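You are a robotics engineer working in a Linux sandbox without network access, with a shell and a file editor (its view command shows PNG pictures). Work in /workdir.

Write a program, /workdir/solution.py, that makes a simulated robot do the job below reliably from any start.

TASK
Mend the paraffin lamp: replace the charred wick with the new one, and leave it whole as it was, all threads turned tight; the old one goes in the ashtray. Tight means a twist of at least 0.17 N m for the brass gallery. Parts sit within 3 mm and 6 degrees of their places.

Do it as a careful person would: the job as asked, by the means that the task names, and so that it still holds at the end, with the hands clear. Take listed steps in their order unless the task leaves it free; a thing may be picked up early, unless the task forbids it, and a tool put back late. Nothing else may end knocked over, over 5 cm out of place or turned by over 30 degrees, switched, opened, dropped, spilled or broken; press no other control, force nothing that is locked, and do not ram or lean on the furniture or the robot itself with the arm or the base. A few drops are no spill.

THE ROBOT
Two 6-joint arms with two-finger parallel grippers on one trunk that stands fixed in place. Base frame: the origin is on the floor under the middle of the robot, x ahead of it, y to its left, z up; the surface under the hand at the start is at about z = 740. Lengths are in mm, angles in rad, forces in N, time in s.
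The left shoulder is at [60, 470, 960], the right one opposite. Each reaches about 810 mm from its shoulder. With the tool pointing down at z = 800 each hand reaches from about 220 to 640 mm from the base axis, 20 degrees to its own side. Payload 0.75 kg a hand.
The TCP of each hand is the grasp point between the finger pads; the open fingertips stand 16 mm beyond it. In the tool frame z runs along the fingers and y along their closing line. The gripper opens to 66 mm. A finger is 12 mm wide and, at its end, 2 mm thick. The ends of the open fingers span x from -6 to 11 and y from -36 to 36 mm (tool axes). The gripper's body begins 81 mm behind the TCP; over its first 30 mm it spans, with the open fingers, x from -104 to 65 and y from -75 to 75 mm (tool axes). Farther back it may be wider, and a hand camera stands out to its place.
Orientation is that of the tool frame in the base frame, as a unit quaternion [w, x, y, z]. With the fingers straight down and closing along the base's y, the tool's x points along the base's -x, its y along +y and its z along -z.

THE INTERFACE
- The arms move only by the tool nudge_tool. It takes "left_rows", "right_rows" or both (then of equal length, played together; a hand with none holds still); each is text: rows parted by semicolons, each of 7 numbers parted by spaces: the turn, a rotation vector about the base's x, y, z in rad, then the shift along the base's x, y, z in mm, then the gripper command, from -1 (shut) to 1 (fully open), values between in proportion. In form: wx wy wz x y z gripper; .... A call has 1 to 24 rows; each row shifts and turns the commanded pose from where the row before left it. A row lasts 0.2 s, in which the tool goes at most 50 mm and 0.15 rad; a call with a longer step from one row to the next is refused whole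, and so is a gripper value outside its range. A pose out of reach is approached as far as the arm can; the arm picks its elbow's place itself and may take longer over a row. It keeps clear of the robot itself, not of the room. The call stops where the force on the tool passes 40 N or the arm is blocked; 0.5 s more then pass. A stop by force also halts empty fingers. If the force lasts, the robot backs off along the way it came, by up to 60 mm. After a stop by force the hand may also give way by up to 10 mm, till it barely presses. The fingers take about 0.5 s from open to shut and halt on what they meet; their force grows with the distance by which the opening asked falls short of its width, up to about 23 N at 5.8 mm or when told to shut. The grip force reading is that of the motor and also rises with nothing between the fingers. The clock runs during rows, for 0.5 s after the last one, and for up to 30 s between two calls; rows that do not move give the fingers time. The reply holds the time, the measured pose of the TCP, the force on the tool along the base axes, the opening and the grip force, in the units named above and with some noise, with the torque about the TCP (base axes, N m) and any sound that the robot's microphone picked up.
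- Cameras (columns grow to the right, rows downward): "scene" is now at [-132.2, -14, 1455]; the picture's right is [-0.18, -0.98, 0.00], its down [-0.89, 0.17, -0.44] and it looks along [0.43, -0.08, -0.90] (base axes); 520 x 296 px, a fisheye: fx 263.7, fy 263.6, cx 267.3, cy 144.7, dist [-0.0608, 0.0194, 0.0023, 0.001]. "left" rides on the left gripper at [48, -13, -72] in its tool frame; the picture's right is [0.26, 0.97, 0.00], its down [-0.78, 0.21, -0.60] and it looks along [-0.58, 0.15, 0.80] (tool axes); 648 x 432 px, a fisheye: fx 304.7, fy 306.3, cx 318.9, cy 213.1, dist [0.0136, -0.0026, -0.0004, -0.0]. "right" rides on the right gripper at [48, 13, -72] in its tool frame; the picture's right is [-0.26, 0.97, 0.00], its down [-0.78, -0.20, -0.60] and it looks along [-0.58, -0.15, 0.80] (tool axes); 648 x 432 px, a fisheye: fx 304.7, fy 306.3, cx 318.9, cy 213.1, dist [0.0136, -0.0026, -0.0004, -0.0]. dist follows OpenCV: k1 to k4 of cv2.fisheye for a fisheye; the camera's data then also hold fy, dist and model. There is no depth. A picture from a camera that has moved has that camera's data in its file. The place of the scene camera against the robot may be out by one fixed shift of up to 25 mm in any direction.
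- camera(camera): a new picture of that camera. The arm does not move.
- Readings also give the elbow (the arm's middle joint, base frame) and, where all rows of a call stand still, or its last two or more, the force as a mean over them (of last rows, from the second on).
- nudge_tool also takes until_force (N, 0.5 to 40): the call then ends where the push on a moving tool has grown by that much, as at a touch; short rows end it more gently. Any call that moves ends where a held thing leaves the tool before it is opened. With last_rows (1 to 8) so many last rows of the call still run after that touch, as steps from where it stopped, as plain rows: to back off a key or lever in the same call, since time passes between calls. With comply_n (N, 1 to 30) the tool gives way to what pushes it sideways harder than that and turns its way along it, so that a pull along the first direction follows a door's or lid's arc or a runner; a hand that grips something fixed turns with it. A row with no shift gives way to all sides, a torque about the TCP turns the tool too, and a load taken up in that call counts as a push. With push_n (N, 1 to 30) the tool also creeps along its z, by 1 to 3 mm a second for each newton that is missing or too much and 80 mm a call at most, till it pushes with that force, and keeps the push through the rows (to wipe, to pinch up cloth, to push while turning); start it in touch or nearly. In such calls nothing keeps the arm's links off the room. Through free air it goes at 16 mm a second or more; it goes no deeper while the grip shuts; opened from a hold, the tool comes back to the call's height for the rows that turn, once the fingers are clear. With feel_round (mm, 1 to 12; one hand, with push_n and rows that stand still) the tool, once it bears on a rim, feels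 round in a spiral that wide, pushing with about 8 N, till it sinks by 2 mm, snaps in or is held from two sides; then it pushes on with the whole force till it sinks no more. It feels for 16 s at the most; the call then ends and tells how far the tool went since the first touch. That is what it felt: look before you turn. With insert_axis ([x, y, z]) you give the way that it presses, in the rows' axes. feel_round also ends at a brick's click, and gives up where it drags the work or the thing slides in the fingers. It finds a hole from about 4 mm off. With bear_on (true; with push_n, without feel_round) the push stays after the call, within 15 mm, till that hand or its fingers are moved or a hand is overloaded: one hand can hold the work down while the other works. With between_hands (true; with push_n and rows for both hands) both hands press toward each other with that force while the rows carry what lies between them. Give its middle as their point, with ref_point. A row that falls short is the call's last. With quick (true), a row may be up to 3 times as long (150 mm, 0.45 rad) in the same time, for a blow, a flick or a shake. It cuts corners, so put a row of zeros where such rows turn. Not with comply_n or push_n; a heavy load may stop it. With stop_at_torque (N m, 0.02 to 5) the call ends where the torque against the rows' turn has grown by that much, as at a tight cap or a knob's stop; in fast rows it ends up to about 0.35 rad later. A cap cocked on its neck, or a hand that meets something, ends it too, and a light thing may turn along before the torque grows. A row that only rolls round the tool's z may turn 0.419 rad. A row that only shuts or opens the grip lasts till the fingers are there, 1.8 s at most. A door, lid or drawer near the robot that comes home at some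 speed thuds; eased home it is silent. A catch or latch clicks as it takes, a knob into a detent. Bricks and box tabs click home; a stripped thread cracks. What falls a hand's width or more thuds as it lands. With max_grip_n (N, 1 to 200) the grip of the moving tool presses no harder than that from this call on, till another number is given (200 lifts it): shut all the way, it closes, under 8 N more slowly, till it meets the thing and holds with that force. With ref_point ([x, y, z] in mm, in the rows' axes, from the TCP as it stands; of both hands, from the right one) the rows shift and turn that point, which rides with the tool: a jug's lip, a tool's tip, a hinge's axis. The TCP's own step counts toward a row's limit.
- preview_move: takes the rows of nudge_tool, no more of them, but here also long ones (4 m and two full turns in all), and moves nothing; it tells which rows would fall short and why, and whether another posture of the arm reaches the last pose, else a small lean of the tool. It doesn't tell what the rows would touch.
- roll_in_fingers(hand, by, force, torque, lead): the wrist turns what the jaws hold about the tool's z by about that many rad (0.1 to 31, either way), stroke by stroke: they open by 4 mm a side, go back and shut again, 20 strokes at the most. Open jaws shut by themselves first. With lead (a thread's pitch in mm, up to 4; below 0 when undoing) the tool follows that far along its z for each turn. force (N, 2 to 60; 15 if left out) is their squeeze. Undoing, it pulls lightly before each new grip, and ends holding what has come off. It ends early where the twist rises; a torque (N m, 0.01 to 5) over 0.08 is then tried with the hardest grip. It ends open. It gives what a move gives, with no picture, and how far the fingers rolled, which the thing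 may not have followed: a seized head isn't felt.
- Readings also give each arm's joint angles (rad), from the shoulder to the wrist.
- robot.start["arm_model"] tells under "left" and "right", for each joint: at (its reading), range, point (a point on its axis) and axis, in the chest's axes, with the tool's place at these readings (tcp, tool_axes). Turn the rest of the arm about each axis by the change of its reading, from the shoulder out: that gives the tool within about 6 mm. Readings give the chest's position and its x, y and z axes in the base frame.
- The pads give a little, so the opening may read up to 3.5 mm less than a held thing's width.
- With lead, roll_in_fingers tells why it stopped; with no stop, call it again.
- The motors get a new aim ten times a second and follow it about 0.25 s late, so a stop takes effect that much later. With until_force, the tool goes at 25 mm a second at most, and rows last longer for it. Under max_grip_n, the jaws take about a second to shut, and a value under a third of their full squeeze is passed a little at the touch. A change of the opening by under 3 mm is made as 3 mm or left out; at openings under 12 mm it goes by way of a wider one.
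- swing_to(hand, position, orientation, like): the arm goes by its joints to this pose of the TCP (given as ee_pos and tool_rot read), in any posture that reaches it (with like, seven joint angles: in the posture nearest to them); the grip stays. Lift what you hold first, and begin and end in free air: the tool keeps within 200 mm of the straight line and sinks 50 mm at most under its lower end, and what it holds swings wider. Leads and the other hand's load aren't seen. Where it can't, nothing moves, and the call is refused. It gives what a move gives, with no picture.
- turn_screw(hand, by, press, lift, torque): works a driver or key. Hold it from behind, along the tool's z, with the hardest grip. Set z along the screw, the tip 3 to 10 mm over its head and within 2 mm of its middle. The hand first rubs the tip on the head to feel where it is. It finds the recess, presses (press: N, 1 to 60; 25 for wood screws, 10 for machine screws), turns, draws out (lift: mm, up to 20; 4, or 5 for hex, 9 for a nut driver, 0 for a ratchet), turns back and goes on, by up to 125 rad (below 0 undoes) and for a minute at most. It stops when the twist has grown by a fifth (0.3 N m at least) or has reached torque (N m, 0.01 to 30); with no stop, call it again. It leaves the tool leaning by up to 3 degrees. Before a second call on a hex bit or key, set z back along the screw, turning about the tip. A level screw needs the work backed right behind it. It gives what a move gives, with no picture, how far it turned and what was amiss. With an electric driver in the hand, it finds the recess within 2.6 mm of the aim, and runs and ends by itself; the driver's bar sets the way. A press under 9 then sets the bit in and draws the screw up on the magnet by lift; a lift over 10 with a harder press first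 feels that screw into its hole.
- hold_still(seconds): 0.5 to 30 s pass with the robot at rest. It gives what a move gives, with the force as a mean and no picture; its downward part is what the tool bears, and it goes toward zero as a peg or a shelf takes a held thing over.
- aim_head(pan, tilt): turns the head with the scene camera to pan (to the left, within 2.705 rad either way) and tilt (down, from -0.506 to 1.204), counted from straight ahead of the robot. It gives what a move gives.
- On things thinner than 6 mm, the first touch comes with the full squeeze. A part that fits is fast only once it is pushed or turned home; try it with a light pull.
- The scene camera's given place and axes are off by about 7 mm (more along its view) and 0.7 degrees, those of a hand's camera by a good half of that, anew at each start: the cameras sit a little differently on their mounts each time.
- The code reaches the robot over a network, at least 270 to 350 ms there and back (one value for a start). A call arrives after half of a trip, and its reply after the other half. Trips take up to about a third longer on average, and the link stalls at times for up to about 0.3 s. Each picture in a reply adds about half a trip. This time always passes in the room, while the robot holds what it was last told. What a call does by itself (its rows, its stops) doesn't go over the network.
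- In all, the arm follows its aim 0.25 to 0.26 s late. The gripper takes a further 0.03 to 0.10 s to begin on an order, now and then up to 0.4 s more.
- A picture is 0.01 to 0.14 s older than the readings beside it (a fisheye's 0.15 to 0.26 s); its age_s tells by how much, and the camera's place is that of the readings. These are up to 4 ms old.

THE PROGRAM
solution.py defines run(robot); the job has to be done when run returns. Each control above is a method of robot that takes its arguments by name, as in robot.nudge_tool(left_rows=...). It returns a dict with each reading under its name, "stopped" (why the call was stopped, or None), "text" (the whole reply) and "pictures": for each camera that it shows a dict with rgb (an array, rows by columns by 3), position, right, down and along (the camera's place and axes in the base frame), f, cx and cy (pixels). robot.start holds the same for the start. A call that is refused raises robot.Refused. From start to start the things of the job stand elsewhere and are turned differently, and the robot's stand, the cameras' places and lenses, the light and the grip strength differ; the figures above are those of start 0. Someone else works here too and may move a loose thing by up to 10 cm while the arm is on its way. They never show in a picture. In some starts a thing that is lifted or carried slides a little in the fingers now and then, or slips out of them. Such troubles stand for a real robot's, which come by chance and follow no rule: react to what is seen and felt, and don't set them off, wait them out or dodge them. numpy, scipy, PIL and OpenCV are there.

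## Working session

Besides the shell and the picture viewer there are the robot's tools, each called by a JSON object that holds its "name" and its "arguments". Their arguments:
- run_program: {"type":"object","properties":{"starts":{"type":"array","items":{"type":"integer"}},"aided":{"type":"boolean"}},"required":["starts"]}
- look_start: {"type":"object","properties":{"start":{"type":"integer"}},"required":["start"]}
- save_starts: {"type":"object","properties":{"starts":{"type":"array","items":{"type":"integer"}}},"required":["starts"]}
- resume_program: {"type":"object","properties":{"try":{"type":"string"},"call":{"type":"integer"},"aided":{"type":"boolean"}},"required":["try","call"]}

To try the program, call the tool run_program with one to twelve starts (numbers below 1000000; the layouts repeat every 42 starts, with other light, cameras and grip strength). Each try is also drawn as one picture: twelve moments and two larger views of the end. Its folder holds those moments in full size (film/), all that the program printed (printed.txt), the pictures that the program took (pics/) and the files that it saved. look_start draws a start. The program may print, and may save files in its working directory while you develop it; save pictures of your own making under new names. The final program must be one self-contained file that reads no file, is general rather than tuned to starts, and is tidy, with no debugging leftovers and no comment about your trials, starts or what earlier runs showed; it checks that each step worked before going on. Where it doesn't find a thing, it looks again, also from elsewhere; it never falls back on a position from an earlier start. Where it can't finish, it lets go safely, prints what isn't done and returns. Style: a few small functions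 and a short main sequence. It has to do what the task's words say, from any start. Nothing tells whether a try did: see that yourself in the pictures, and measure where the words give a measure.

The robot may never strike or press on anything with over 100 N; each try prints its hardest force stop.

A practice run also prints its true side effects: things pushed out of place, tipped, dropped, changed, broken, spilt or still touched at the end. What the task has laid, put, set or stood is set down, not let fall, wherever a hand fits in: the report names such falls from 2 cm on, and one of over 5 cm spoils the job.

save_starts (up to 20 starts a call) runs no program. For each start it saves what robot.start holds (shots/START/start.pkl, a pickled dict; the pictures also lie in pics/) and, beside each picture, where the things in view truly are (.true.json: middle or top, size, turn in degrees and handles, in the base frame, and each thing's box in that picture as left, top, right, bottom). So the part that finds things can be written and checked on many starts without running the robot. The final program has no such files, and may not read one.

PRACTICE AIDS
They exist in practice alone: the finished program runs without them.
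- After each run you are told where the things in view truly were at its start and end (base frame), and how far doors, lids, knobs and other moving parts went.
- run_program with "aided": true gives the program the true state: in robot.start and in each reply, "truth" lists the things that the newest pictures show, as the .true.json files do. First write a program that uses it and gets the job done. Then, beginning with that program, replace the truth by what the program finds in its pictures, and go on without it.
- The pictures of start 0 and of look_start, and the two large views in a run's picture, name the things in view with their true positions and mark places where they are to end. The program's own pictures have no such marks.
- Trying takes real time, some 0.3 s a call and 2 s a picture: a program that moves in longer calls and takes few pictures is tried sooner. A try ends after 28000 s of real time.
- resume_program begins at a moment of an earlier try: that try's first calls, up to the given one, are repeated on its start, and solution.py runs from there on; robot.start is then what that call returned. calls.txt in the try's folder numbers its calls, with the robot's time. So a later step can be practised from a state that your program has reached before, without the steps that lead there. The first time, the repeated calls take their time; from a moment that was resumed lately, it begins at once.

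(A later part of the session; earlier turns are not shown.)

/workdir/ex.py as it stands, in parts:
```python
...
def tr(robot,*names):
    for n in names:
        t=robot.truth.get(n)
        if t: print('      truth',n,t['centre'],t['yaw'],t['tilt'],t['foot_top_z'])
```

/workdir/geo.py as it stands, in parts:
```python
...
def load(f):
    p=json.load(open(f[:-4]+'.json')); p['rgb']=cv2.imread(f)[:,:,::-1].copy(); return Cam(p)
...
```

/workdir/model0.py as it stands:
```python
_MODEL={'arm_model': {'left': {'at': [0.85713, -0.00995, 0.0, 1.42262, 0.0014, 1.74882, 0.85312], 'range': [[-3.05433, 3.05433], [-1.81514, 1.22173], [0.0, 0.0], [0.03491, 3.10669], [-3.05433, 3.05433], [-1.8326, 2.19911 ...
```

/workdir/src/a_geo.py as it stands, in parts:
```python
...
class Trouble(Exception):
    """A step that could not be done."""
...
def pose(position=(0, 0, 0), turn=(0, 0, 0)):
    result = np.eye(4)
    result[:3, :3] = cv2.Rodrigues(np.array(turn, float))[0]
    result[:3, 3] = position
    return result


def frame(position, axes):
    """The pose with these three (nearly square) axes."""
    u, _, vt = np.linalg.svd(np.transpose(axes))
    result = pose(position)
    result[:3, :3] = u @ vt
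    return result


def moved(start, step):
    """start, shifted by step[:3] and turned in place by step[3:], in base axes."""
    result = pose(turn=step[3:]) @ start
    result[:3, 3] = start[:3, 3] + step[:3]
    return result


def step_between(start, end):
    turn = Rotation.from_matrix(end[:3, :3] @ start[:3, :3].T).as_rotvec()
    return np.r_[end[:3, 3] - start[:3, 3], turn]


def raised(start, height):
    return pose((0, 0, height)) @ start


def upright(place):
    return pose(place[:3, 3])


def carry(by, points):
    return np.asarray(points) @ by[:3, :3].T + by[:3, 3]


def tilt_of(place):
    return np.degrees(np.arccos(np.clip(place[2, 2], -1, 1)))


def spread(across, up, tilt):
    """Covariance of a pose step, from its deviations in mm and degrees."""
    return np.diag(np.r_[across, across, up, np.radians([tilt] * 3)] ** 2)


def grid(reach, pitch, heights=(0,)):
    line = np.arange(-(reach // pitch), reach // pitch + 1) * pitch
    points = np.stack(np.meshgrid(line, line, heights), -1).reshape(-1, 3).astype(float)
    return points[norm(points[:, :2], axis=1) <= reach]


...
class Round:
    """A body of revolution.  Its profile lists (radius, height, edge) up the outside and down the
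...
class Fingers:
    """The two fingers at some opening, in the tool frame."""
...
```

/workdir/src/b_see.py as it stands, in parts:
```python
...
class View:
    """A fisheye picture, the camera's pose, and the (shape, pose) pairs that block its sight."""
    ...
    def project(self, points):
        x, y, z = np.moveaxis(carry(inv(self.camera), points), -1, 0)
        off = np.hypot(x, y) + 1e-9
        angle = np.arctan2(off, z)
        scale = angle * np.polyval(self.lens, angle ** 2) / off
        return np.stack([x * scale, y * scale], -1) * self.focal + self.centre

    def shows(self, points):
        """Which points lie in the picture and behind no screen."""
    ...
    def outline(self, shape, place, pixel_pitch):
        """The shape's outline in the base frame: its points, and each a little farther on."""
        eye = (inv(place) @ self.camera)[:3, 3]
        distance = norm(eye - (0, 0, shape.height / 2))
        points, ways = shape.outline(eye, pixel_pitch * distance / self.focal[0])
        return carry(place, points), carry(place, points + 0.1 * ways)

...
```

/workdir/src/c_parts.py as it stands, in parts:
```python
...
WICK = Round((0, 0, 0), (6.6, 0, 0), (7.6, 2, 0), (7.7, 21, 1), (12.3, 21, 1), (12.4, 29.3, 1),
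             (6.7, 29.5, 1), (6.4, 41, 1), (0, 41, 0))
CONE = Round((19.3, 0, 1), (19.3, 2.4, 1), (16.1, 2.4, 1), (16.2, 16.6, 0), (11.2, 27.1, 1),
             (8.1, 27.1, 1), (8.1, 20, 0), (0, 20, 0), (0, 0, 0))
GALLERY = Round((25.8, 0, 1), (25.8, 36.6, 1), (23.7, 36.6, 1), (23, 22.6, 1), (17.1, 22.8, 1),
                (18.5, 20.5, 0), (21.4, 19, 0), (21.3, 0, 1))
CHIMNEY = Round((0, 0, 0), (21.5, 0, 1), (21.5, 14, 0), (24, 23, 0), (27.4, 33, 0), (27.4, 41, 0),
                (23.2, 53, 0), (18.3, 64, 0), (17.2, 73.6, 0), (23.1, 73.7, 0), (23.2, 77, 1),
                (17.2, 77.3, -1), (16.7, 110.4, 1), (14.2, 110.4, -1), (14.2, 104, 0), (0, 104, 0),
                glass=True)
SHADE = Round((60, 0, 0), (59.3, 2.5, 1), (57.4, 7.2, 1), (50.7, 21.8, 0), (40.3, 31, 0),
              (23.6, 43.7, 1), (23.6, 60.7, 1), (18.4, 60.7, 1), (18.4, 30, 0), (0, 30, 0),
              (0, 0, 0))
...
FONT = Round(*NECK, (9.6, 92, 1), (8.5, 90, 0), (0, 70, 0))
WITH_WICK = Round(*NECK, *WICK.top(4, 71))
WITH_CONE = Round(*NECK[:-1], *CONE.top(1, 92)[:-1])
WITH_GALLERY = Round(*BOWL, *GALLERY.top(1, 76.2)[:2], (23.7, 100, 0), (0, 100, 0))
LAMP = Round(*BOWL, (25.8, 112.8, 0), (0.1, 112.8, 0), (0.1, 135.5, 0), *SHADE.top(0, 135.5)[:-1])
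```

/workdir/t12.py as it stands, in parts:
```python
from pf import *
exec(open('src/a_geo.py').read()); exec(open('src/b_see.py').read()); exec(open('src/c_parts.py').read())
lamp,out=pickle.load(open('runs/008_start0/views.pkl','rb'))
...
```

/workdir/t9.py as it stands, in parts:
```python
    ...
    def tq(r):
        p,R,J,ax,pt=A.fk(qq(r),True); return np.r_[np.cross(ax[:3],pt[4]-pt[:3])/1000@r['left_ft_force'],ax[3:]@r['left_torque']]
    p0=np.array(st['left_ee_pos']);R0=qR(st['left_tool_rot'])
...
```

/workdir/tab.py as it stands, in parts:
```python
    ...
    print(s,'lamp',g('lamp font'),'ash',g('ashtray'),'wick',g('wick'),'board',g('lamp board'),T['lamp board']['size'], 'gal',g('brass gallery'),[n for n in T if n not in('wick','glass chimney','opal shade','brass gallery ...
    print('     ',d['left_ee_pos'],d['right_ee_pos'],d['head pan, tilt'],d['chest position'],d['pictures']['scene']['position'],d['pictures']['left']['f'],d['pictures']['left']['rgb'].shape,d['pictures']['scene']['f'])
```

```bash
cd /workdir; python - <<'E'
import re
s=open('src/c_parts.py').read()
a=s.index('CHIMNEY = Round'); b=s.index('SHADE = Round')
s=s[:a]+'''CHIMNEY = Round((0, 0, 0), (21.5, 0, 1), (21.5, 14, 0), (24, 23, 0), (27.4, 33, 0), (27.4, 40, 0),
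                (23.2, 53, 0), (18.3, 64, 0), (17, 70.5, 0), (23, 70.5, 0), (23, 73.5, 1),
                (16.8, 73.5, -1), (16.7, 110.4, 1), (14.2, 110.4, -1), (14.2, 104, 0), (0, 104, 0),
                glass=True)
'''+s[b:]
open('src/c_parts.py','w').write(s)
E
cat > src/d_hand.py <<'E'
# ---------------------------------------------------------------- the hands

BOARD = 749.0                               # top of the lamp board
JOINTS = [0, 1, 3, 4, 5, 6]                 # the readings that belong to real joints
SLACK = np.array([5.2, 10, 8.3, 2.5, 2, 5.8]) / 1000    # how far each joint trails its command
TIP = np.array([3.0, 0, 15.5])              # between the fingertips, in the tool frame
BODY = np.array([*product((-1, 9), (-36, 36), [16]), *product((-14, 14), (-47, 47), [-10]),
                 *product((-27, 0, 29), (-66, -40, 40, 66), [-42]),
                 *product((40, 65), (-35, -12, 12, 35), [-64]),
                 *product(np.linspace(-104, 65, 9), np.linspace(-75, 75, 8), [-81])])
MOUNTS = {side: frame((48.2, -13 * s, -72.4), [(0.2555 * s, 0.9668, 0), (-0.7757, 0.2055 * s, -0.597),
                                              (-0.577, 0.152 * s, 0.802)])
          for side, s in (("left", 1), ("right", -1))}


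def aim(tip, lean, bearing):
    """The tool pose with the fingertips at tip, pointing down and lean degrees along the bearing."""
    return pose(tip, (0, 0, bearing)) @ pose(turn=(0, np.pi - np.radians(lean), 0)) @ pose(-TIP)


class Hand:
    """An arm with its gripper and camera.  It calibrates itself from what it sees of the lamp.
    hold is the pose, in the tool frame, of what it carries."""

    def __init__(self, robot, side):
        self.robot, self.side = robot, side
        model, chest = robot.start["arm_model"][side], robot.start["chest position"]
        self.zero = np.array(model["at"])[JOINTS]
        self.points = np.array(model["point"])[JOINTS] + chest
        self.axes = np.array(model["axis"])[JOINTS]
        self.axes /= norm(self.axes, axis=1, keepdims=True)
        self.end = frame(np.add(model["tcp"], chest), model["tool_axes"])
        self.offsets, self.mount, self.lamp = np.zeros(6), MOUNTS[side], None
        self.sightings, self.finger_fit = [], None
        self.grip, self.hold = 1.0, None
        self.read(robot.start)
        self.command = self.chain(self.joints)[0]

    def read(self, reply):
        self.reply = reply
        self.joints = np.array(reply[self.side + "_joint angles"])[JOINTS]
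        self.opening = reply[self.side + "_grip_width"]
        return reply

    def chain(self, joints):
        """The tool's pose at these angles, and its derivative by them."""
        link, lines = np.eye(4), []
        for point, axis, angle in zip(self.points, self.axes, joints - self.zero):
            lines.append((carry(link, point), link[:3, :3] @ axis))
            link = link @ pose(point, axis * angle) @ pose(-point)
        tool = link @ self.end
        points, axes = np.swapaxes(lines, 0, 1)
        return tool, np.c_[np.cross(axes, tool[:3, 3] - points), axes].T

    @property
    def tool(self):
        return self.chain(self.joints + self.offsets)[0]

    def foot(self, tool):
        """Where this tool pose puts the load's underside, or else the fingertips."""
        return carry(tool, TIP if self.hold is None else self.hold[:3, 3])

    def solve(self, target, joints):
        """The readings, near the given ones, at which the tool is truly at the target."""
        for _ in range(30):
            tool, slope = self.chain(joints + self.offsets)
            step = np.linalg.solve(slope, step_between(tool, target))
            joints = joints + step / max(1, np.abs(step).max() / 0.3)
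            if np.abs(step).max() < 1e-5:
                return joints
        raise Trouble(f"the {self.side} hand can't reach {target[:3, 3].round()}")

    def reaches(self, target):
        return norm(carry(target, np.array([0, 0, -200])) - self.points[1]) < 598

    def bearing(self, point):
        return np.arctan2(*(np.array(point[:2]) - self.points[1, :2])[::-1])

    def outlook(self, point, back, height, lean=0.0, turn=0.0):
        """A pose within reach that looks at the point from at least back mm before it."""
        bearing = self.bearing(point) + turn
        for far in range(back, 700, 20):
            target = aim(point + (-far * np.cos(bearing), -far * np.sin(bearing), height), lean, bearing)
            if self.reaches(raised(target, 20)):
                return target
        raise Trouble(f"the {self.side} hand can't look at {point.round()}")

    def play(self, steps, **options):
        """Send the steps as rows; tells why they were stopped, if they were."""
        rows = [" ".join(f"{v:.5f}" for v in (*step[3:], *step[:3], self.grip)) for step in steps]
        for step in steps:
            self.command = moved(self.command, step)
        for first in range(0, len(rows), 24):
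            options[self.side + "_rows"] = ";".join(rows[first:first + 24])
            if self.read(self.robot.nudge_tool(**options))["stopped"]:
                self.command = self.chain(self.joints)[0]
                return self.reply["stopped"]
        return None

    def anchor(self):
        """In free air: make the robot's commanded pose exactly the one that is kept here."""
        turn = Rotation.from_matrix(self.command[:3, :3]).as_quat()
        self.read(self.robot.swing_to(hand=self.side, position=self.command[:3, 3].tolist(),
                                      orientation=np.roll(turn, 1).tolist(),
                                      like=self.reply[self.side + "_joint angles"]))

    def steer(self, commands):
        """Lead the commanded pose through these joint angles, from the present ones."""
        poses = [self.chain(joints)[0] for joints in (self.joints, *commands)]
        stop = self.play([step_between(a, b) for a, b in zip(poses, poses[1:])])
        if stop:
            raise Trouble(f"the {self.side} hand was stopped ({stop})")

    def glide(self, *targets, speed=140):
        """Straight moves; each joint's slack is taken up for them and let go after them."""
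        path = [self.joints]
        for start, end in zip((self.tool, *targets), targets):
            step = step_between(start, end)
            count = int(max(norm(step[:3]) / (0.2 * speed), norm(step[3:]) / 0.08)) + 1
            for s in np.arange(1, count + 1) / count:
                path.append(self.solve(moved(start, step * s * s * (3 - 2 * s)), path[-1]))
        path = np.array(path)
        driven = np.ptp(path, axis=0) > (0.001, 0.001, 0.001, 0.002, 0.002, 0.003)
        leads = np.sign(np.diff(path, axis=0)) * SLACK
        commands = self.joints + driven * (path[1:] + leads - self.joints)
        self.steer([*commands, commands[-1], commands[-1], commands[-1] - driven * leads[-1]])

    def miss(self, target):
        return norm(self.foot(self.tool) - self.foot(target))

    def settle(self, target, within):
        for _ in range(4):
            if self.miss(target) > within:
                self.glide(target, speed=40)

    def lower(self, target, beyond=0.0, pace=8.0):
        """Sink to the target in short steps, while the wrist keeps the load on its line, and feel
        on by beyond mm.  It ends at a touch; gives the height over the target."""
        goal, behind, pushed, forces = self.foot(target), -4.0, np.zeros(6), []
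        for _ in range(60):
            tool, slope = self.chain(self.joints + self.offsets)
            at = self.foot(tool)
            height = at[2] - goal[2]
            if len(forces) > 2 and forces[-1] > np.median(forces[1:]) + 4.5 or behind > 7:
                self.play([(0, 0, 1.5, 0, 0, 0)])
                break
            if height < 0.8 - beyond:
                break
            drop = np.clip(0.6 * height, 1.8, pace)
            step = np.linalg.solve(slope, (0, 0, -drop, 0, 0, 0))
            wrist = (slope[:3] + np.cross(slope[3:].T, at - tool[:3, 3]).T)[:2, 3:5]
            step[3:5] += np.linalg.solve(wrist, 0.7 * np.clip(goal - at, -1.5, 1.5)[:2])
            way = np.where(np.abs(step) > 0.0006, np.sign(step), pushed)
            self.steer([self.joints + step + 0.5 * SLACK * (way - pushed)])
            behind, pushed = behind + drop - at[2] + self.foot(self.tool)[2], way
            forces.append(self.reply[self.side + "_ft_force"][2])
            _trace(self, self.foot(self.tool) - goal, behind)
        self.steer([self.joints - (0.8, 0.8, 0.8, 0, 0, 0) * SLACK * pushed])
        return height

    def roll(self, to, pace=0.4, lead=0.0, **options):
        """Roll the wrist to this angle, following a thread of this lead; rising angles unscrew.
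        Tells why it was stopped, if it was."""
        angle = self.joints[5] - to
        count = int(abs(angle) / pace) + 1
        step = np.r_[0, 0, -lead / (2 * np.pi), self.command[:3, 2]] * angle / count
        return self.play([step] * count, **options)

    def set_grip(self, grip):
        self.grip = grip
        self.play([np.zeros(6)] * 3)

    def look(self):
        picture = self.robot.camera(camera=self.side)["pictures"][self.side]
        return self.view(picture, self.joints)

    def view(self, picture, joints):
        tool = self.chain(joints + self.offsets)[0]
        view = View(picture, tool @ self.mount, [(Fingers(self.opening), tool)])
        view.picture, view.joints = picture, joints
        return view

    def note_lamp(self, view, fit):
        """Add a sighting of the lamp and work out joint offsets, camera mount and lamp anew."""
        lever = fit.place[:3, 3] - view.camera[:3, 3]
        play = np.r_[np.c_[np.eye(3), np.cross(np.eye(3), lever).T], np.eye(6)[3:5]]
        doubt = inv(fit.information[:5, :5] + 1e-6 * np.eye(5)) + play @ spread(0.7, 0.7, 0.15) @ play.T
        self.sightings.append((view.joints, inv(view.camera) @ fit.place,
                               np.linalg.cholesky(inv(doubt)).T))
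        start = np.r_[self.offsets, step_between(MOUNTS[self.side], self.mount), self.lamp[:3, 3]]
        best = least_squares(self.misfit, start, x_scale="jac", loss="soft_l1", f_scale=2)
        self.offsets, self.lamp = best.x[:6], pose(best.x[12:])
        self.mount = moved(MOUNTS[self.side], best.x[6:12])
        self.cost = best.cost

    def misfit(self, values):
        offsets, shift, lamp = values[:6], values[6:12], values[12:]
        mount, first = moved(MOUNTS[self.side], shift), self.sightings[0][0]
        fingers, weight = self.finger_fit
        drift = self.chain(first + offsets)[0] - self.chain(first)[0]
        errors = [offsets / np.radians([3, 1.5, 1.5, 4, 4, 2]), drift[:3, 3] / 6,
                  shift[3:] / np.radians(0.3), [(lamp[2] - BOARD) / 2],
                  weight @ step_between(pose(), mount @ fingers)]
        for joints, seen, weight in self.sightings:
            place = self.chain(joints + offsets)[0] @ mount @ seen
            errors.append(weight @ np.r_[place[:3, 3] - lamp, -place[1, 2], place[0, 2]])
        return np.concatenate(errors)

    def find_fingers(self, pictures):
        """Find where the camera sits, from the outline of the open fingers."""
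        views = [View(picture, MOUNTS[self.side]) for picture in pictures]
        fit = search(views, Fingers(self.opening), [pose()], grid(13, 1, np.arange(-13, 14, 1.5)),
                     spread(4, 4, 0.3), blur=2)[0]
        if fit.support < 0.5:
            raise Trouble(f"the {self.side} camera doesn't show its fingers")
        doubt = inv(fit.information / len(views) + 1e-3 * np.eye(6)) + spread(0.2, 0.3, 0.1)
        self.finger_fit = inv(MOUNTS[self.side]) @ fit.place, np.linalg.cholesky(inv(doubt)).T
        self.mount = inv(self.finger_fit[0])


def rest(hand):
    """Take the hand up and out of the way."""
    aside = (340, 430 * np.sign(hand.points[1, 1]), 1020)
    hand.glide(raised(hand.tool, max(0, 990 - hand.foot(hand.tool)[2])),
               aim(aside, 0, hand.bearing(aside)))


def find_lamp(robot):
    for pan, tilt in ((0.1, 0.87), (0.4, 0.8), (-0.2, 0.8)):
        robot.aim_head(pan=pan, tilt=tilt)
        view = View(robot.camera(camera="scene")["pictures"]["scene"])
        fit = search([view], LAMP, [pose((450, 100, BOARD))], grid(300, 4), spread(20, 10, 1), tries=8)[0]
        if fit.support > 0.45:
            return pose((*fit.place[:2, 3], BOARD))
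    raise Trouble("the lamp isn't to be seen")


def calibrate(hand, lamp):
    """Look at the lamp from several sides."""
    shots, hand.lamp = [], lamp
    for back, height, lean, turn in ((130, 240, 0, 0.6), (130, 240, 0, 0), (130, 235, 5, -0.7),
                                     (180, 170, 15, 0)):
        hand.glide(hand.outlook(lamp[:3, 3], back, height, lean, turn * np.sign(hand.points[1, 1])))
        view = hand.look()
        shots.append((view.picture, view.joints))
    hand.find_fingers([picture for picture, _ in shots])
    for shifts, doubt in ((grid(70, 4, np.arange(-20, 21, 10)), spread(20, 20, 4)),
                          (grid(12, 1.5, np.arange(-8, 9, 2)), spread(6, 6, 1.5))):
        hand.sightings = []
        for shot in shots:
            view = hand.view(*shot)
            fit = search([view], LAMP, [hand.lamp], shifts, doubt, blur=2.5, tries=5)[0]
            if fit.support > 0.5:
                hand.note_lamp(view, fit)
    if len(hand.sightings) < 3:
        raise Trouble(f"the {hand.side} hand doesn't see the lamp well enough")


E
cat > src/e_job.py <<'E'
# ---------------------------------------------------------------- the job

SURE = 0.42                 # the support from which a fit is believed
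OPEN, SHUT = 1.0, -1.0
STROKE = 2.5                # the wrist rolls this far either way
PITCH = 2.0                 # of the gallery's thread
THREAD = 4.0                # how high over its seat the gallery rests before it is screwed on


class Part:
    """A part of the lamp.  seat: its height in the lamp; whole: the lamp's shape with it on top;
    grasp: how high on it the fingertips go; width: their opening there; leans: how far the hand
    may lean, the best first; spot: where it waits, from the lamp; place: where it stands."""

    def __init__(self, name, shape, seat, whole, grasp, width, leans, spot=None):
        self.name, self.shape, self.seat, self.whole = name, shape, seat, whole
        self.grasp, self.width, self.leans, self.spot = grasp, width, leans, spot
        self.place = None

    def hold(self, lean):
        """Its pose in the tool frame.  In an upright hand it lies on the wrist's axis."""
        return inv(aim((-TIP[0] * (lean == 0), 0, self.grasp + 5 * np.sin(np.radians(lean))), lean, 0))


def seek(view, shape, place, reach=140):
    """Where the shape stands, at about this place or else within reach of it, or None."""
    for shifts, blur in ((grid(8, 1.2, np.arange(-4, 5, 2)), 2), (grid(reach, 2.5), 2.5)):
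        fit = search([view], shape, [place], shifts, spread(3, 2, 1), blur)[0]
        if fit.support > SURE:
            return fit.place
    return None


class Job:
    """What is known of the bench, and the steps of the work."""

    def __init__(self, robot):
        self.robot, self.hand = robot, Hand(robot, "left")
        self.old_wick, self.new_wick = (Part(name, WICK, 71, WITH_WICK, 23.5, 23, (15, 25, 35, 45))
                                        for name in ("charred wick", "new wick"))
        self.gallery = Part("gallery", GALLERY, 76.2, WITH_GALLERY, 20, 50.3, (0,), (-95, 185, 0))
        self.covers = [Part("cone", CONE, 92, WITH_CONE, 7, 31, (5, 15, 25), (55, 165, 0)),
                       self.gallery,
                       Part("chimney", CHIMNEY, 99, WITH_GALLERY, 88, 32, (10, 20, 30), (70, 335, 0)),
                       Part("shade", SHADE, 135.5, LAMP, 46.2, 46.2, (15, 25), (-90, 325, 0))]
        self.stack = [self.old_wick, *self.covers]
        self.held = self.lamp = self.site = self.ashtray = None

    def get_ready(self):
        rest(Hand(self.robot, "right"))
        self.hand.anchor()
        rest(self.hand)
        calibrate(self.hand, find_lamp(self.robot))
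        self.site = self.hand.lamp[:3, 3]
        self.set_lamp(self.hand.lamp)

    # ------------------------------------------------------------ finding the way

    def set_lamp(self, place):
        self.lamp = upright(place)
        for part in self.stack:
            part.place = raised(self.lamp, part.seat)

    def things(self):
        """Shape and place of all that stands on the board."""
        parts = (self.old_wick, self.new_wick, *self.covers)
        return [(FONT, self.lamp)] + [(p.shape, p.place) for p in parts if p.place is not None]

    def top(self):
        """How high the lamp is now."""
        return max([FONT.height] + [part.seat + part.shape.height for part in self.stack])

    def is_clear(self, tool, point):
        """Whether the open gripper, at work on the point, keeps off the things round about."""
        for shape, place in self.things():
            x, y, z = (carry(tool, BODY) - place[:3, 3]).T
            radii = (shape.profile[:, 0] + 10) * (shape.profile[:, 1] + 10 > z[:, None])
            if norm(place[:2, 3] - point[:2]) > 15 and (np.hypot(x, y) < radii.max(1)).any():
                return False
        return True

    def stance(self, holds, point):
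        """A tool pose that has a part upright at the point, and which of the holds it takes."""
        for turn, hold in product((0, 0.3, -0.3, 0.6, -0.6, 0.9, -0.9, 1.3, -1.3), holds):
            tool = pose(point, (0, 0, self.hand.bearing(point) + turn)) @ inv(hold)
            if self.hand.reaches(raised(tool, 45)) and self.is_clear(tool, point):
                return tool, hold
        raise Trouble(f"the hand can't get at {point.round()}")

    def travel(self, target, within=4.0):
        """Go up, across and down to the target, over what stands on the way."""
        hand, start = self.hand, self.hand.tool
        way = np.linspace(hand.foot(start), hand.foot(target), 30)[:, :2]
        if norm(way[-1] - way[0]) > 15:
            level = 25 + max([BOARD + 41] + [
                place[2, 3] + shape.height for shape, place in self.things()
                if norm(way - place[:2, 3], axis=1).min() < shape.radius + 110])
            hand.glide(*(raised(end, max(0, level - hand.foot(end)[2])) for end in (start, target)),
                       target)
        hand.settle(target, within)

    # ------------------------------------------------------------ looking

    def survey(self, name, near, finder):
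        """Look over the board, first near this point, till the finder sees its thing."""
        for point in (near, *(self.site + (-30, y, 0) for y in (-100, -250, 50, 250))):
            self.travel(self.hand.outlook(point, 70, max(170, self.top() + 30)), within=15)
            found = finder(self.hand.look(), point)
            if found is not None:
                return found
        raise Trouble(f"the {name} isn't to be found")

    def find_part(self, part, near):
        def finder(view, point):
            for fit in search([view], part.shape, [pose(point)], grid(230, 2.5), spread(3, 2, 1), 2, 6):
                apart = min(norm((place - fit.place)[:2, 3]) for _, place in self.things())
                if fit.support > SURE and apart > 25:
                    return upright(fit.place)
            return None

        part.place = None
        part.place = self.survey(part.name, near, finder)

    def find_ashtray(self, near):
        self.ashtray = self.survey("ashtray", near, lambda view, point: find_blue(view, point, 200))

    def sight_lamp(self, view):
        place = seek(view, self.stack[-1].whole if self.stack else FONT, self.lamp)
        if place is None:
            raise Trouble("the lamp isn't to be seen where it stood")
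        self.set_lamp(place)

    def sight_part(self, part):
        """Look for the part from here, and then from elsewhere."""
        view = self.hand.look()
        if part in self.stack:
            return self.sight_lamp(view)
        place = seek(view, part.shape, part.place)
        if place is None:
            return self.find_part(part, part.place[:3, 3])
        part.place = upright(place)

    def sight_load(self):
        """Measure how the part lies in the fingers; gives the view with that part blocking it."""
        hand, part, view = self.hand, self.held, self.hand.look()
        pivots = [hand.tool @ pose(TIP, (0, angle, 0)) @ pose(-TIP) @ hand.hold
                  for angle in np.radians(np.arange(-8, 9, 2))]
        shifts = np.array([*product(np.arange(-4, 4.1, 0.8), [0], np.arange(-5, 12))])
        fit = search([view], part.shape, pivots, shifts @ hand.tool[:3, :3].T, spread(3, 3, 3), 2.5)[0]
        if fit.support < SURE - 0.07:
            raise Trouble(f"the {part.name} isn't to be seen in the fingers")
        position, up = (inv(hand.tool) @ fit.place)[:3, [3, 2]].T
        along = np.cross((0, 1, 0), up)
        hand.hold = frame(position, [along, np.cross(up, along), up])
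        if not part.shape.glass:
            view.screens.append((part.shape, fit.place))
        return view

    # ------------------------------------------------------------ taking and putting

    def grips(self, part):
        return self.hand.grip == SHUT and abs(self.hand.opening - part.width) < 4

    def shut_on(self, part):
        self.hand.set_grip(SHUT)
        if not self.grips(part):
            raise Trouble(f"the fingers missed the {part.name}")

    def take(self, part):
        hand, holds = self.hand, [part.hold(lean) for lean in part.leans]
        over = part.shape.height - part.grasp + 18
        for _ in range(6):
            before = part.place[:3, 3]
            self.travel(raised(self.stance(holds, before)[0], over + 15 * (part is self.covers[3])))
            self.sight_part(part)
            if norm(part.place[:3, 3] - before) < 6:
                break
        grasp, hold = self.stance(holds, part.place[:3, 3])
        hand.settle(raised(grasp, over), 4)
        if abs(hand.lower(grasp)) > 3:
            raise Trouble(f"the fingers met something on their way to the {part.name}")
        self.shut_on(part)
        if part in self.stack:
            if part is self.gallery:
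                self.unscrew()
            self.stack.remove(part)
            rise = self.top() + 12 - part.seat
        else:
            rise = 30
        self.held, hand.hold, part.place = part, hold, None
        hand.glide(raised(hand.tool, rise), speed=40)
        if not self.grips(part):
            raise Trouble(f"the {part.name} didn't come up with the fingers")

    def setting(self, point):
        return self.stance([self.hand.hold], point)[0]

    def let_go(self, part, place):
        """Open, rise, and see that the part stands at the place."""
        hand = self.hand
        self.held, hand.hold, part.place = None, None, place
        hand.set_grip(OPEN)
        hand.glide(raised(hand.tool, part.shape.height - part.grasp + 25), speed=60)
        return seek(hand.look(), part.shape, place, 60)

    def set_down(self, part, point):
        hand = self.hand
        if not -6 < hand.lower(self.setting(point), beyond=7) < 6:
            raise Trouble(f"the {part.name} didn't come down on level ground")
        return self.let_go(part, upright(hand.tool @ hand.hold))

    def park(self, part):
        point = self.site + part.spot
        self.travel(self.setting(point + (0, 0, 25)))
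        self.sight_load()
        self.set_down(part, point)

    def ashtray_floor(self):
        """A place in the ashtray, somewhat nearer than its middle."""
        bearing = self.hand.bearing(self.ashtray)
        return self.ashtray + (-18 * np.cos(bearing), -18 * np.sin(bearing), 4)

    def find_wick_and_ashtray(self):
        self.find_part(self.new_wick, self.site + (-60, -100, 0))
        self.find_ashtray(self.site + (-55, -220, 0))
        wick = self.old_wick
        holds = [wick.hold(lean) for lean in wick.leans]
        hold = self.stance(holds, self.ashtray_floor())[1]
        wick.leans = [lean for lean, h in zip(wick.leans, holds) if h is hold]

    def throw_away(self, part):
        for _ in range(4):
            before = self.ashtray
            self.travel(self.setting(self.ashtray_floor() + (0, 0, 45)))
            self.ashtray = find_blue(self.sight_load(), before, 130)
            if self.ashtray is None:
                self.find_ashtray(before)
            if norm(self.ashtray - before) < 12:
                break
        self.travel(self.setting(self.ashtray_floor() + (0, 0, 40)))
        self.set_down(part, self.ashtray_floor())

    def put_on(self, part):
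        hand, over = self.hand, self.top() + 12
        wide = part.shape.radius > 40
        if wide:
            bearing = hand.bearing(self.lamp[:3, 3])
            self.travel(self.setting(self.lamp[:3, 3] + (-130 * np.cos(bearing), -130 * np.sin(bearing), over + 13)))
            self.sight_lamp(self.sight_load())
        for _ in range(4):
            self.travel(self.setting(self.lamp[:3, 3] + (0, 0, over)), within=2.5)
            view = self.sight_load()
            if not wide:
                self.sight_lamp(view)
            if hand.miss(self.setting(self.lamp[:3, 3] + (0, 0, over))) < 3:
                break
        seat = part.seat + THREAD * (part is self.gallery)
        height = hand.lower(self.setting(self.lamp[:3, 3] + (0, 0, seat)), beyond=4, pace=6)
        if height > 2.5:
            raise Trouble(f"the {part.name} stuck {height:.0f} mm over its seat")
        self.stack.append(part)
        if part is self.gallery:
            self.screw_on()
        place = self.let_go(part, raised(self.lamp, part.seat))
        if place is None or tilt_of(place) > 5 or norm((place - part.place)[:3, 3]) > 5:
            raise Trouble(f"the {part.name} doesn't sit right")

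    # ------------------------------------------------------------ the gallery's thread

    def regrip(self, angle):
        self.hand.set_grip(OPEN)
        self.hand.roll(angle)
        self.shut_on(self.gallery)

    def unscrew(self):
        hand = self.hand
        hand.roll(hand.joints[5] + 0.35, pace=0.06, lead=PITCH)
        for _ in range(2):
            hand.roll(STROKE, pace=0.3, lead=PITCH)
            self.regrip(-STROKE)
        for _ in range(3):
            hand.roll(STROKE, pace=0.3, lead=PITCH)
            self.regrip(-STROKE)
            hand.roll(0, pace=0.3)
            start = hand.tool
            hand.play([(0, 0, 3, 0, 0, 0)] * 5)
            if hand.tool[2, 3] > start[2, 3] + 4:
                return
            hand.play([(0, 0, -3, 0, 0, 0)] * 5)
        raise Trouble("the gallery doesn't come off its thread")

    def screw_on(self):
        raise SystemExit

    def transfer(self, part, put):
        self.take(part)
        put(part)


def run(robot):
    job = Job(robot)
    job.get_ready()
    for part in reversed(job.covers):
        job.transfer(part, job.park)
    job.find_wick_and_ashtray()
    job.transfer(job.old_wick, job.throw_away)
    for part in (job.new_wick, *job.covers):
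        job.transfer(part, job.put_on)
    rest(job.hand)
E
cat > dev.py <<'E'


# ======== development harness ========
import pickle as _pk, time as _time, traceback as _tb, sys as _sys, base64 as _b64
np.set_printoptions(precision=1,suppress=True,linewidth=200)
_LOG=[]; _N=[0]; _SHOTS=[]; _VIEWS=[]; _STATES={}; _TRUTH={}
_RES=_pk.loads(_b64.b64decode(_RESUME)) if '_RESUME' in globals() else None
if _RES: _N[0]=_RES['n']
_SKIP=('left_','right_','chest','head','t:','taken','stops so far','left joints allow','right joints allow')
class _Rec:
    def __init__(s,r): s._r=r; s.start=r.start; s.Refused=r.Refused; _LOG.append(('start',{},r.start))
    def __getattr__(s,name):
        def f(**k):
            r=getattr(s._r,name)(**k); _N[0]+=1; _LOG.append((name,k,{**r,'n':_N[0],'pictures':{c:{a:b for a,b in p.items() if a!='rgb'} for c,p in r.get('pictures',{}).items()}}))
            t=r.get('truth')
            if t:
                for x in (t['things'] if isinstance(t,dict) else t):
                    key=(x.get('centre'),x.get('yaw'),x.get('tilt'))
                    if 'centre' in x and _TRUTH.get(x['name'])!=key:
                        _TRUTH[x['name']]=key; print('      [%d] truth %s %s yaw %s tilt %s foot %s'%(_N[0],x['name'],*key,x['foot_top_z'][0]))
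            extra=[l for l in r['text'].split('\n') if not l.startswith(_SKIP)]
            if r.get('stopped') or extra: print('   [%d] !! %s stopped=%s %s'%(_N[0],name,r.get('stopped'),extra))
            return r
        return f
def _name(shape):
    for k,v in globals().items():
        if v is shape: return k
    return type(shape).__name__
def _overlay(view,shape,place,tag,s=2):
    im=cv2.resize(view.rgb.astype(np.uint8),None,fx=s,fy=s,interpolation=cv2.INTER_CUBIC)
    P,_=view.outline(shape,place,3.5); v=view.shows(P); U=view.project(P)
    for u,k in zip(U,v): cv2.circle(im,tuple(np.clip(np.round((u+.5)*s-.5),-999,9999).astype(int)),1,(0,255,255) if k else (255,0,255),-1)
    if len(U):
        a=np.clip(U.min(0)-25,0,view.size-30).astype(int)*s; b=np.clip(U.max(0)+25,30,view.size).astype(int)*s; im=im[a[1]:b[1],a[0]:b[0]]
    if view.size[0]>600: im=im[::-1,::-1]
    k=400/max(im.shape[:2]); im=cv2.resize(im,None,fx=k,fy=k,interpolation=cv2.INTER_AREA if k<1 else cv2.INTER_CUBIC)
    cv2.putText(im,tag,(2,12),0,.45,(0,0,0),3); cv2.putText(im,tag,(2,12),0,.45,(255,255,255),1); _SHOTS.append((tag,cv2.imencode('.jpg',im[:,:,::-1])[1]))
_search=search
def search(views,shape,guesses,shifts,doubt,*a,**k):
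    t=_time.process_time(); F=_search(views,shape,guesses,shifts,doubt,*a,**k); n=_name(shape); f=F[0]; g=guesses[len(guesses)//2]
    other=max([x.support for x in F if norm((x.place-f.place)[:3,3])>2]+[0])
    print('   [%d] fit %s at %s d=%s tilt %.1f sup %.2f/%.2f n %d (%.1fs)'%(_N[0],n,f.place[:3,3],f.place[:3,3]-g[:3,3],tilt_of(f.place),f.support,other,f.count,_time.process_time()-t))
    v=views[-1]; _VIEWS.append(dict(n=_N[0],shape=n,camera=v.camera,screens=[(_name(s),getattr(s,'gap',[0,0])[1]*2,p) for s,p in v.screens],guesses=guesses,nshifts=len(shifts),place=f.place,support=f.support,pic={a:b for a,b in getattr(v,'picture',{}).items() if a!='rgb'}))
    _overlay(v,shape,f.place,'%d %s %.2f'%(_N[0],n,f.support)); return F
_find_blue=find_blue
def find_blue(view,near,reach):
    p=_find_blue(view,near,reach); print('   [%d] blue'%_N[0],p)
    _overlay(view,Round((0,0,0),(50,0,1),(50,18,1),(0,18,0)),pose(near if p is None else p),'%d blue'%_N[0]); return p
def _state(h,tag=''):
    T=h.tool; r=h.reply
    print('   [%d] %s foot %s z %s j6 %.3f w %.1f F %s T %s'%(_N[0],tag,h.foot(T),T[:3,2]*57.3,h.joints[5],h.opening,r[h.side+'_ft_force'],r[h.side+'_torque']))
def _cal(h): print('cal',h.side,'off',np.degrees(h.offsets),'mount',step_between(MOUNTS[h.side],h.mount)*[1,1,1,57.3,57.3,57.3],'lamp',h.lamp[:3,3],'n',len(h.sightings),'cost %.1f'%h.cost)
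def _trace(h,e,b): print('      [%d] lower'%_N[0],e,round(b,1),h.reply[h.side+'_ft_force'])
def _parts(j): return [j.old_wick,j.new_wick,*j.covers]
def _save(j):
    h=j.hand; P=_parts(j)
    _STATES[_N[0]]=dict(n=_N[0],step=_STEP[0],hand={k:getattr(h,k) for k in ('offsets','mount','grip','hold','command','zero','points','axes','end')},
        job={k:v for k,v in vars(j).items() if isinstance(v,(np.ndarray,int,float))},stack=[P.index(p) for p in j.stack],held=j.held and P.index(j.held),parts=[(p.place,p.leans) for p in P])
    _STATES[_N[0]]=_pk.loads(_pk.dumps(_STATES[_N[0]]))
def _load(j,s):
    P=_parts(j); vars(j.hand).update(s['hand']); vars(j).update(s['job']); j.stack=[P[i] for i in s['stack']]; j.held=None if s['held'] is None else P[s['held']]
    for p,(a,b) in zip(P,s['parts']): p.place,p.leans=a,b
_STEP=[0]; _DEPTH=[0]
def _step(name):
    f=getattr(Job,name)
    def g(j,*a):
        if _DEPTH[0]: return f(j,*a)
        _STEP[0]+=1
        if _RES and _STEP[0]<_RES['step']: return
        if _RES and _STEP[0]==_RES['step']:
            _load(j,_RES)
            if '_instead' in globals(): _instead(j); raise SystemExit
        print('== [%d] t=%.0f step %d %s %s'%(_N[0],_LOG[-1][2]['t'],_STEP[0],name,a[0].name if a else '')); _save(j); _DEPTH[0]=1
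        try: f(j,*a)
        finally: _DEPTH[0]=0
        if name=='get_ready': _cal(j.hand)
    setattr(Job,name,g)
for _n in ('get_ready','transfer','find_wick_and_ashtray'): _step(_n)
def _after(cls,name,save=False):
    f=getattr(cls,name)
    def g(s,*a,**k):
        if save: _save(s)
        r=f(s,*a,**k); h=getattr(s,'hand',s); _state(h,name+(' -> %.1f'%r if isinstance(r,float) else ''))
        if name=='sight_load': print('      hold',h.hold[:3,3],h.hold[:3,2]*57.3)
        return r
    setattr(cls,name,g)
for _n in ('lower','roll'): _after(Hand,_n)
for _n in ('shut_on','travel','sight_load'): _after(Job,_n)
for _n in ('screw_on','put_on','park','throw_away'): _after(Job,_n,True)
_run=run
def run(robot):
    t0=_time.time(); r=_Rec(robot)
    if _RES: r.start={**robot.start,**r.hold_still(seconds=.5),'arm_model':robot.start['arm_model']}
    try: _run(r)
    except SystemExit: print('EXIT')
    except Exception: _tb.print_exc(file=_sys.stdout); print('CRASH')
    finally:
        print('real time %.0f cpu %.0f sim %.0f'%(_time.time()-t0,_time.process_time(),_LOG[-1][2]['t']))
        _LOG[0]=('start',{},{k:v for k,v in robot.start.items() if k!='pictures'})
        for o,n in ((_LOG,'log'),(_VIEWS,'views'),(_SHOTS,'shots'),(_STATES,'states')): _pk.dump(o,open(n+'.pkl','wb'))
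E
cat > mk.sh <<'E'
#!/bin/bash
# mk.sh [RUN CALL [extra.py]] : development build
cat src/a_geo.py src/b_see.py src/c_parts.py src/d_hand.py src/e_job.py > solution.py
if [ -n "$1" ]; then python - $1 $2 >> solution.py <<'P'
import sys,pickle,base64
s=pickle.load(open(sys.argv[1]+'/states.pkl','rb'))[int(sys.argv[2])]
print('\n_RESUME=%r'%base64.b64encode(pickle.dumps(s)))
P
fi
[ -n "$3" ] && cat $3 >> solution.py
cat dev.py >> solution.py; python -c "import solution"
E
./mk.sh; cat tab.py | head -30
```

```text
import json,pickle,glob,os
import numpy as np
for s in sorted(int(x) for x in os.listdir('shots')):
    T={}
    for c in ['scene','left','right']:
        for t in json.load(open(f'shots/{s}/pics/000_{c}.true.json'))['things']:
            T[t['name']]=t
    d=pickle.load(open(f'shots/{s}/start.pkl','rb'))
    def g(n): 
        return (T[n]['centre'],T[n]['yaw']) if n in T else None
    print(s,'lamp',g('lamp font'),'ash',g('ashtray'),'wick',g('wick'),'board',g('lamp board'),T['lamp board']['size'], 'gal',g('brass gallery'),[n for n in T if n not in('wick','glass chimney','opal shade','brass gallery','dish','ashtray','lamp font','lamp board')])
    print('     ',d['left_ee_pos'],d['right_ee_pos'],d['head pan, tilt'],d['chest position'],d['pictures']['scene']['position'],d['pictures']['left']['f'],d['pictures']['left']['rgb'].shape,d['pictures']['scene']['f'])
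```

```bash
cd /workdir; wc -l src/* dev.py solution.py; cat > t19.py <<'E'
import json,pickle,os,numpy as np
for f in ('a_geo','b_see','c_parts','d_hand','e_job'): exec(open(f'src/{f}.py').read())
np.set_printoptions(precision=0,suppress=True)
class R: pass
for s in range(42):
    T={}
    for c in ['scene','left','right']:
        for t in json.load(open(f'shots/{s}/pics/000_{c}.true.json'))['things']: T[t['name']]=t
    r=R(); r.start=pickle.load(open(f'shots/{s}/start.pkl','rb')); j=Job(r)
    if not all(k in T for k in ('wick','ashtray','lamp font')): print(s,'missing',list(T)); continue
    P=lambda n: np.array([*T[n]['centre'][:2],749.])
    j.site=P('lamp font'); j.set_lamp(pose(j.site)); j.new_wick.place=pose(P('wick')); j.ashtray=P('ashtray'); out=[]
    def st(p,pt,holds=None):
        H=holds or [p.hold(l) for l in p.leans]
        try: t,h=j.stance(H,pt)
        except Trouble as e: out.append(p.name[:4]+' FAIL'); return H[0]
        b=np.arctan2(-t[0,1],t[1,1])-j.hand.bearing(pt)
        out.append('%s %.0f/%.1f'%(p.name[:4],np.degrees(np.arccos(-t[2,2])),b)); return h
    for p in reversed(j.covers):
        h=st(p,p.place[:3,3]); j.stack.remove(p); p.place=None; st(p,j.site+(0,0,j.top()+12),[h]); st(p,j.site+p.spot,[h]); p.place=pose(j.site+p.spot); out[-3:]=[o for o in out[-3:] if 'FAIL' in o or '0.0' not in o]
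    h=st(j.old_wick,j.ashtray_floor()); st(j.old_wick,j.old_wick.place[:3,3],[h]); j.stack=[]; j.old_wick.place=pose(j.ashtray_floor())
    st(j.new_wick,P('wick'))
    print(s,j.site[:2],P('wick')[:2]-j.site[:2],out)
E
python t19.py
```

```text
   164 src/a_geo.py
   151 src/b_see.py
    28 src/c_parts.py
   258 src/d_hand.py
   309 src/e_job.py
   100 dev.py
  1010 solution.py
  2020 total
0 [420. 130.] [-120.  -48.] ['char 15/0.0', 'char 15/0.0', 'new  15/0.0']
1 [520. 230.] [-155. -168.] ['char 15/0.0', 'char 15/0.0', 'new  15/0.0']
2 [420. 130.] [-111.  -69.] ['char 15/0.0', 'char 15/0.0', 'new  15/0.0']
3 [370.  30.] [ -78. -101.] ['char 35/0.0', 'char 35/0.0', 'new  15/0.0']
4 missing ['glass chimney', 'opal shade', 'brass gallery', 'dish', 'ashtray', 'lamp font', 'lamp board']
5 [420. 130.] [-151. -174.] ['char 15/0.0', 'char 15/0.0', 'new  15/0.0']
6 [470. 180.] [  21. -164.] ['char 15/0.0', 'char 15/0.0', 'new  15/0.0']
7 [470.  80.] [  27. -119.] ['shad FAIL', 'gall FAIL', 'char 25/0.0', 'char 25/0.0', 'new  45/0.9']
8 [420. 230.] [  16. -125.] ['char 15/0.0', 'char 15/0.0', 'new  15/0.3']
9 [420. 180.] [-129. -141.] ['char 15/0.0', 'char 15/0.0', 'new  15/0.0']
10 [470. 130.] [-132. -121.] ['char 25/0.0', 'char 25/0.0', 'new  15/0.0']
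11 [420. 130.] [-102.   10.] ['char 25/0.0', 'char 25/0.0', 'new  15/0.0']
12 [420. 130.] [-137. -159.] ['char 15/0.0', 'char 15/0.0', 'new  15/0.0']
13 [470.  80.] [ -12. -109.] ['shad FAIL', 'gall FAIL', 'char 35/0.0', 'char 35/0.0', 'new  25/0.9']
14 [470. 180.] [-129. -100.] ['char 15/0.0', 'char 15/0.0', 'new  15/0.0']
15 [420. 130.] [-107. -123.] ['char 15/0.0', 'char 15/0.0', 'new  15/0.0']
16 [470.  80.] [  33. -131.] ['shad FAIL', 'gall FAIL', 'char 15/0.0', 'char 15/0.0', 'new  FAIL']
17 [420. 180.] [ -62. -102.] ['char 15/0.0', 'char 15/-0.0', 'new  15/0.0']
18 missing ['wick', 'glass chimney', 'opal shade', 'dish', 'lamp font', 'lamp board']
19 [370. 130.] [ -22. -117.] ['char 15/0.0', 'char 15/0.0', 'new  15/0.6']
20 [420. 130.] [-96.  12.] ['char 15/0.0', 'char 15/0.0', 'new  25/0.0']
21 [420. 130.] [ -12. -154.] ['char 15/0.0', 'char 15/0.0', 'new  15/0.0']
22 [520. 230.] [-98. -59.] ['char 15/0.0', 'char 15/0.0', 'new  15/0.0']
23 [420. 180.] [-109.  -92.] ['char 15/0.0', 'char 15/0.0', 'new  15/0.0']
24 [420. 130.] [-132. -174.] ['char 25/0.0', 'char 25/0.0', 'new  15/0.0']
25 [420. 130.] [ -63. -103.] ['char 15/0.0', 'char 15/0.0', 'new  15/0.0']
26 [420.  30.] [-96. -34.] ['shad FAIL', 'gall FAIL', 'char FAIL', 'char 15/0.0', 'new  35/0.3']
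27 missing ['wick', 'glass chimney', 'opal shade', 'dish', 'lamp font', 'lamp board']
28 missing ['glass chimney', 'opal shade', 'brass gallery', 'dish', 'lamp font', 'ashtray', 'lamp board', 'lamp leaflet']
29 [470.  80.] [  24. -131.] ['shad FAIL', 'gall FAIL', 'char 25/0.0', 'char 25/0.0', 'new  45/0.9']
30 [470. 180.] [  -3. -102.] ['char 15/0.0', 'char 15/0.0', 'new  25/1.3']
31 [370.  30.] [-92. -53.] ['char 35/0.0', 'char 35/0.0', 'new  45/0.3']
32 [420.  80.] [ -25. -178.] ['char 35/0.0', 'char 35/0.0', 'new  25/0.0']
33 [470.  80.] [-150. -144.] ['shad FAIL', 'gall FAIL', 'char 35/0.0', 'char 35/0.0', 'new  15/0.0']
34 [370.  80.] [   5. -132.] ['char 25/0.0', 'char 25/0.0', 'new  15/0.0']
35 [470.  80.] [-141.  -88.] ['shad FAIL', 'gall FAIL', 'char 35/0.3', 'char 35/0.0', 'new  15/0.0']
36 [470. 130.] [   2. -150.] ['char 15/0.0', 'char 15/0.0', 'new  15/0.0']
37 [520. 130.] [  11. -109.] ['shad FAIL', 'chim FAIL', 'gall FAIL', 'char 35/0.0', 'char 35/-0.0', 'new  35/0.9']
38 [370. 180.] [  20. -105.] ['char 15/0.0', 'char 15/0.0', 'new  35/1.3']
39 [470. 130.] [-106. -104.] ['char 25/0.0', 'char 25/0.0', 'new  15/0.0']
40 [470. 180.] [ -88. -115.] ['char 15/0.0', 'char 15/0.0', 'new  15/0.0']
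41 missing ['wick', 'glass chimney', 'opal shade', 'brass gallery', 'dish', 'lamp font', 'lamp board', 'lamp leaflet']
```

```bash
cd /workdir; python - <<'E'
s=open('src/d_hand.py').read()
a=s.index('BODY = '); b=s.index('MOUNTS =')
s=s[:a]+'''BODY = np.array([*product((-1, 9), (-36, 36), [16]), *product((-14, 14), (-47, 47), [-10]),
                 *product((-27, 0, 29), (-66, -40, 40, 66), [-42]),
                 *product((40, 65), (-35, -12, 12), (-64, -85, -110)),
                 *product(np.linspace(-104, 32, 8), np.linspace(-75, 75, 8), [-81]),
                 *product([45], (-40, -15, 15, 40), (-130, -160, -190))])
'''+s[b:]
open('src/d_hand.py','w').write(s)
s=open('src/e_job.py').read()
s=s.replace('''    def stance(self, holds, point):
        """A tool pose that has a part upright at the point, and which of the holds it takes."""''','''    def stance(self, holds, point, rise=10):
        """A tool pose that has a part upright at the point and can rise from there, and which of
        the holds it takes."""''').replace('raised(tool, 45)','raised(tool, rise)')
s=s.replace("self.stance(holds, before)[0]","self.stance(holds, before, 50)[0]").replace("self.stance(holds, part.place[:3, 3])","self.stance(holds, part.place[:3, 3], 50)").replace("self.stance(holds, self.ashtray_floor())","self.stance(holds, self.ashtray_floor(), 50)")
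open('src/e_job.py','w').write(s)
s=open('t19.py').read()
s=s.replace("j.stance(H,pt)","j.stance(H,pt,10 if holds else 50)")
open('t19.py','w').write(s)
E
python t19.py | grep -v "15/0.0', 'char 15/0.0', 'new  15/0.0"
```

```text
3 [370.  30.] [ -78. -101.] ['char 35/0.0', 'char 35/0.0', 'new  15/0.0']
4 missing ['glass chimney', 'opal shade', 'brass gallery', 'dish', 'ashtray', 'lamp font', 'lamp board']
7 [470.  80.] [  27. -119.] ['char 25/0.0', 'char 25/0.0', 'new  45/0.9']
10 [470. 130.] [-132. -121.] ['char 25/0.0', 'char 25/0.0', 'new  15/0.0']
11 [420. 130.] [-102.   10.] ['char 25/0.0', 'char 25/0.0', 'new  15/0.0']
13 [470.  80.] [ -12. -109.] ['char 35/0.0', 'char 35/0.0', 'new  15/-0.3']
16 [470.  80.] [  33. -131.] ['char 15/0.0', 'char 15/0.0', 'new  FAIL']
17 [420. 180.] [ -62. -102.] ['char 15/0.0', 'char 15/-0.0', 'new  15/0.0']
18 missing ['wick', 'glass chimney', 'opal shade', 'dish', 'lamp font', 'lamp board']
20 [420. 130.] [-96.  12.] ['char 15/0.0', 'char 15/0.0', 'new  25/0.0']
24 [420. 130.] [-132. -174.] ['char 25/0.0', 'char 25/0.0', 'new  15/0.0']
26 [420.  30.] [-96. -34.] ['char 45/0.0', 'char 45/0.0', 'new  35/0.3']
27 missing ['wick', 'glass chimney', 'opal shade', 'dish', 'lamp font', 'lamp board']
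28 missing ['glass chimney', 'opal shade', 'brass gallery', 'dish', 'lamp font', 'ashtray', 'lamp board', 'lamp leaflet']
29 [470.  80.] [  24. -131.] ['char 25/0.0', 'char 25/0.0', 'new  25/0.0']
30 [470. 180.] [  -3. -102.] ['char 15/0.0', 'char 15/0.0', 'new  15/-0.3']
31 [370.  30.] [-92. -53.] ['char 35/0.0', 'char 35/0.0', 'new  45/0.3']
32 [420.  80.] [ -25. -178.] ['char 35/0.0', 'char 35/0.0', 'new  25/0.0']
33 [470.  80.] [-150. -144.] ['char 35/0.0', 'char 35/0.0', 'new  15/0.0']
34 [370.  80.] [   5. -132.] ['char 25/0.0', 'char 25/0.0', 'new  15/0.0']
35 [470.  80.] [-141.  -88.] ['char 35/0.0', 'char 35/0.0', 'new  15/0.0']
37 [520. 130.] [  11. -109.] ['char 35/0.0', 'char 35/-0.0', 'new  35/0.9']
39 [470. 130.] [-106. -104.] ['char 25/0.0', 'char 25/0.0', 'new  15/0.0']
41 missing ['wick', 'glass chimney', 'opal shade', 'brass gallery', 'dish', 'lamp font', 'lamp board', 'lamp leaflet']
```

```bash
cd /workdir; ./mk.sh
```

```text
(no output)
```

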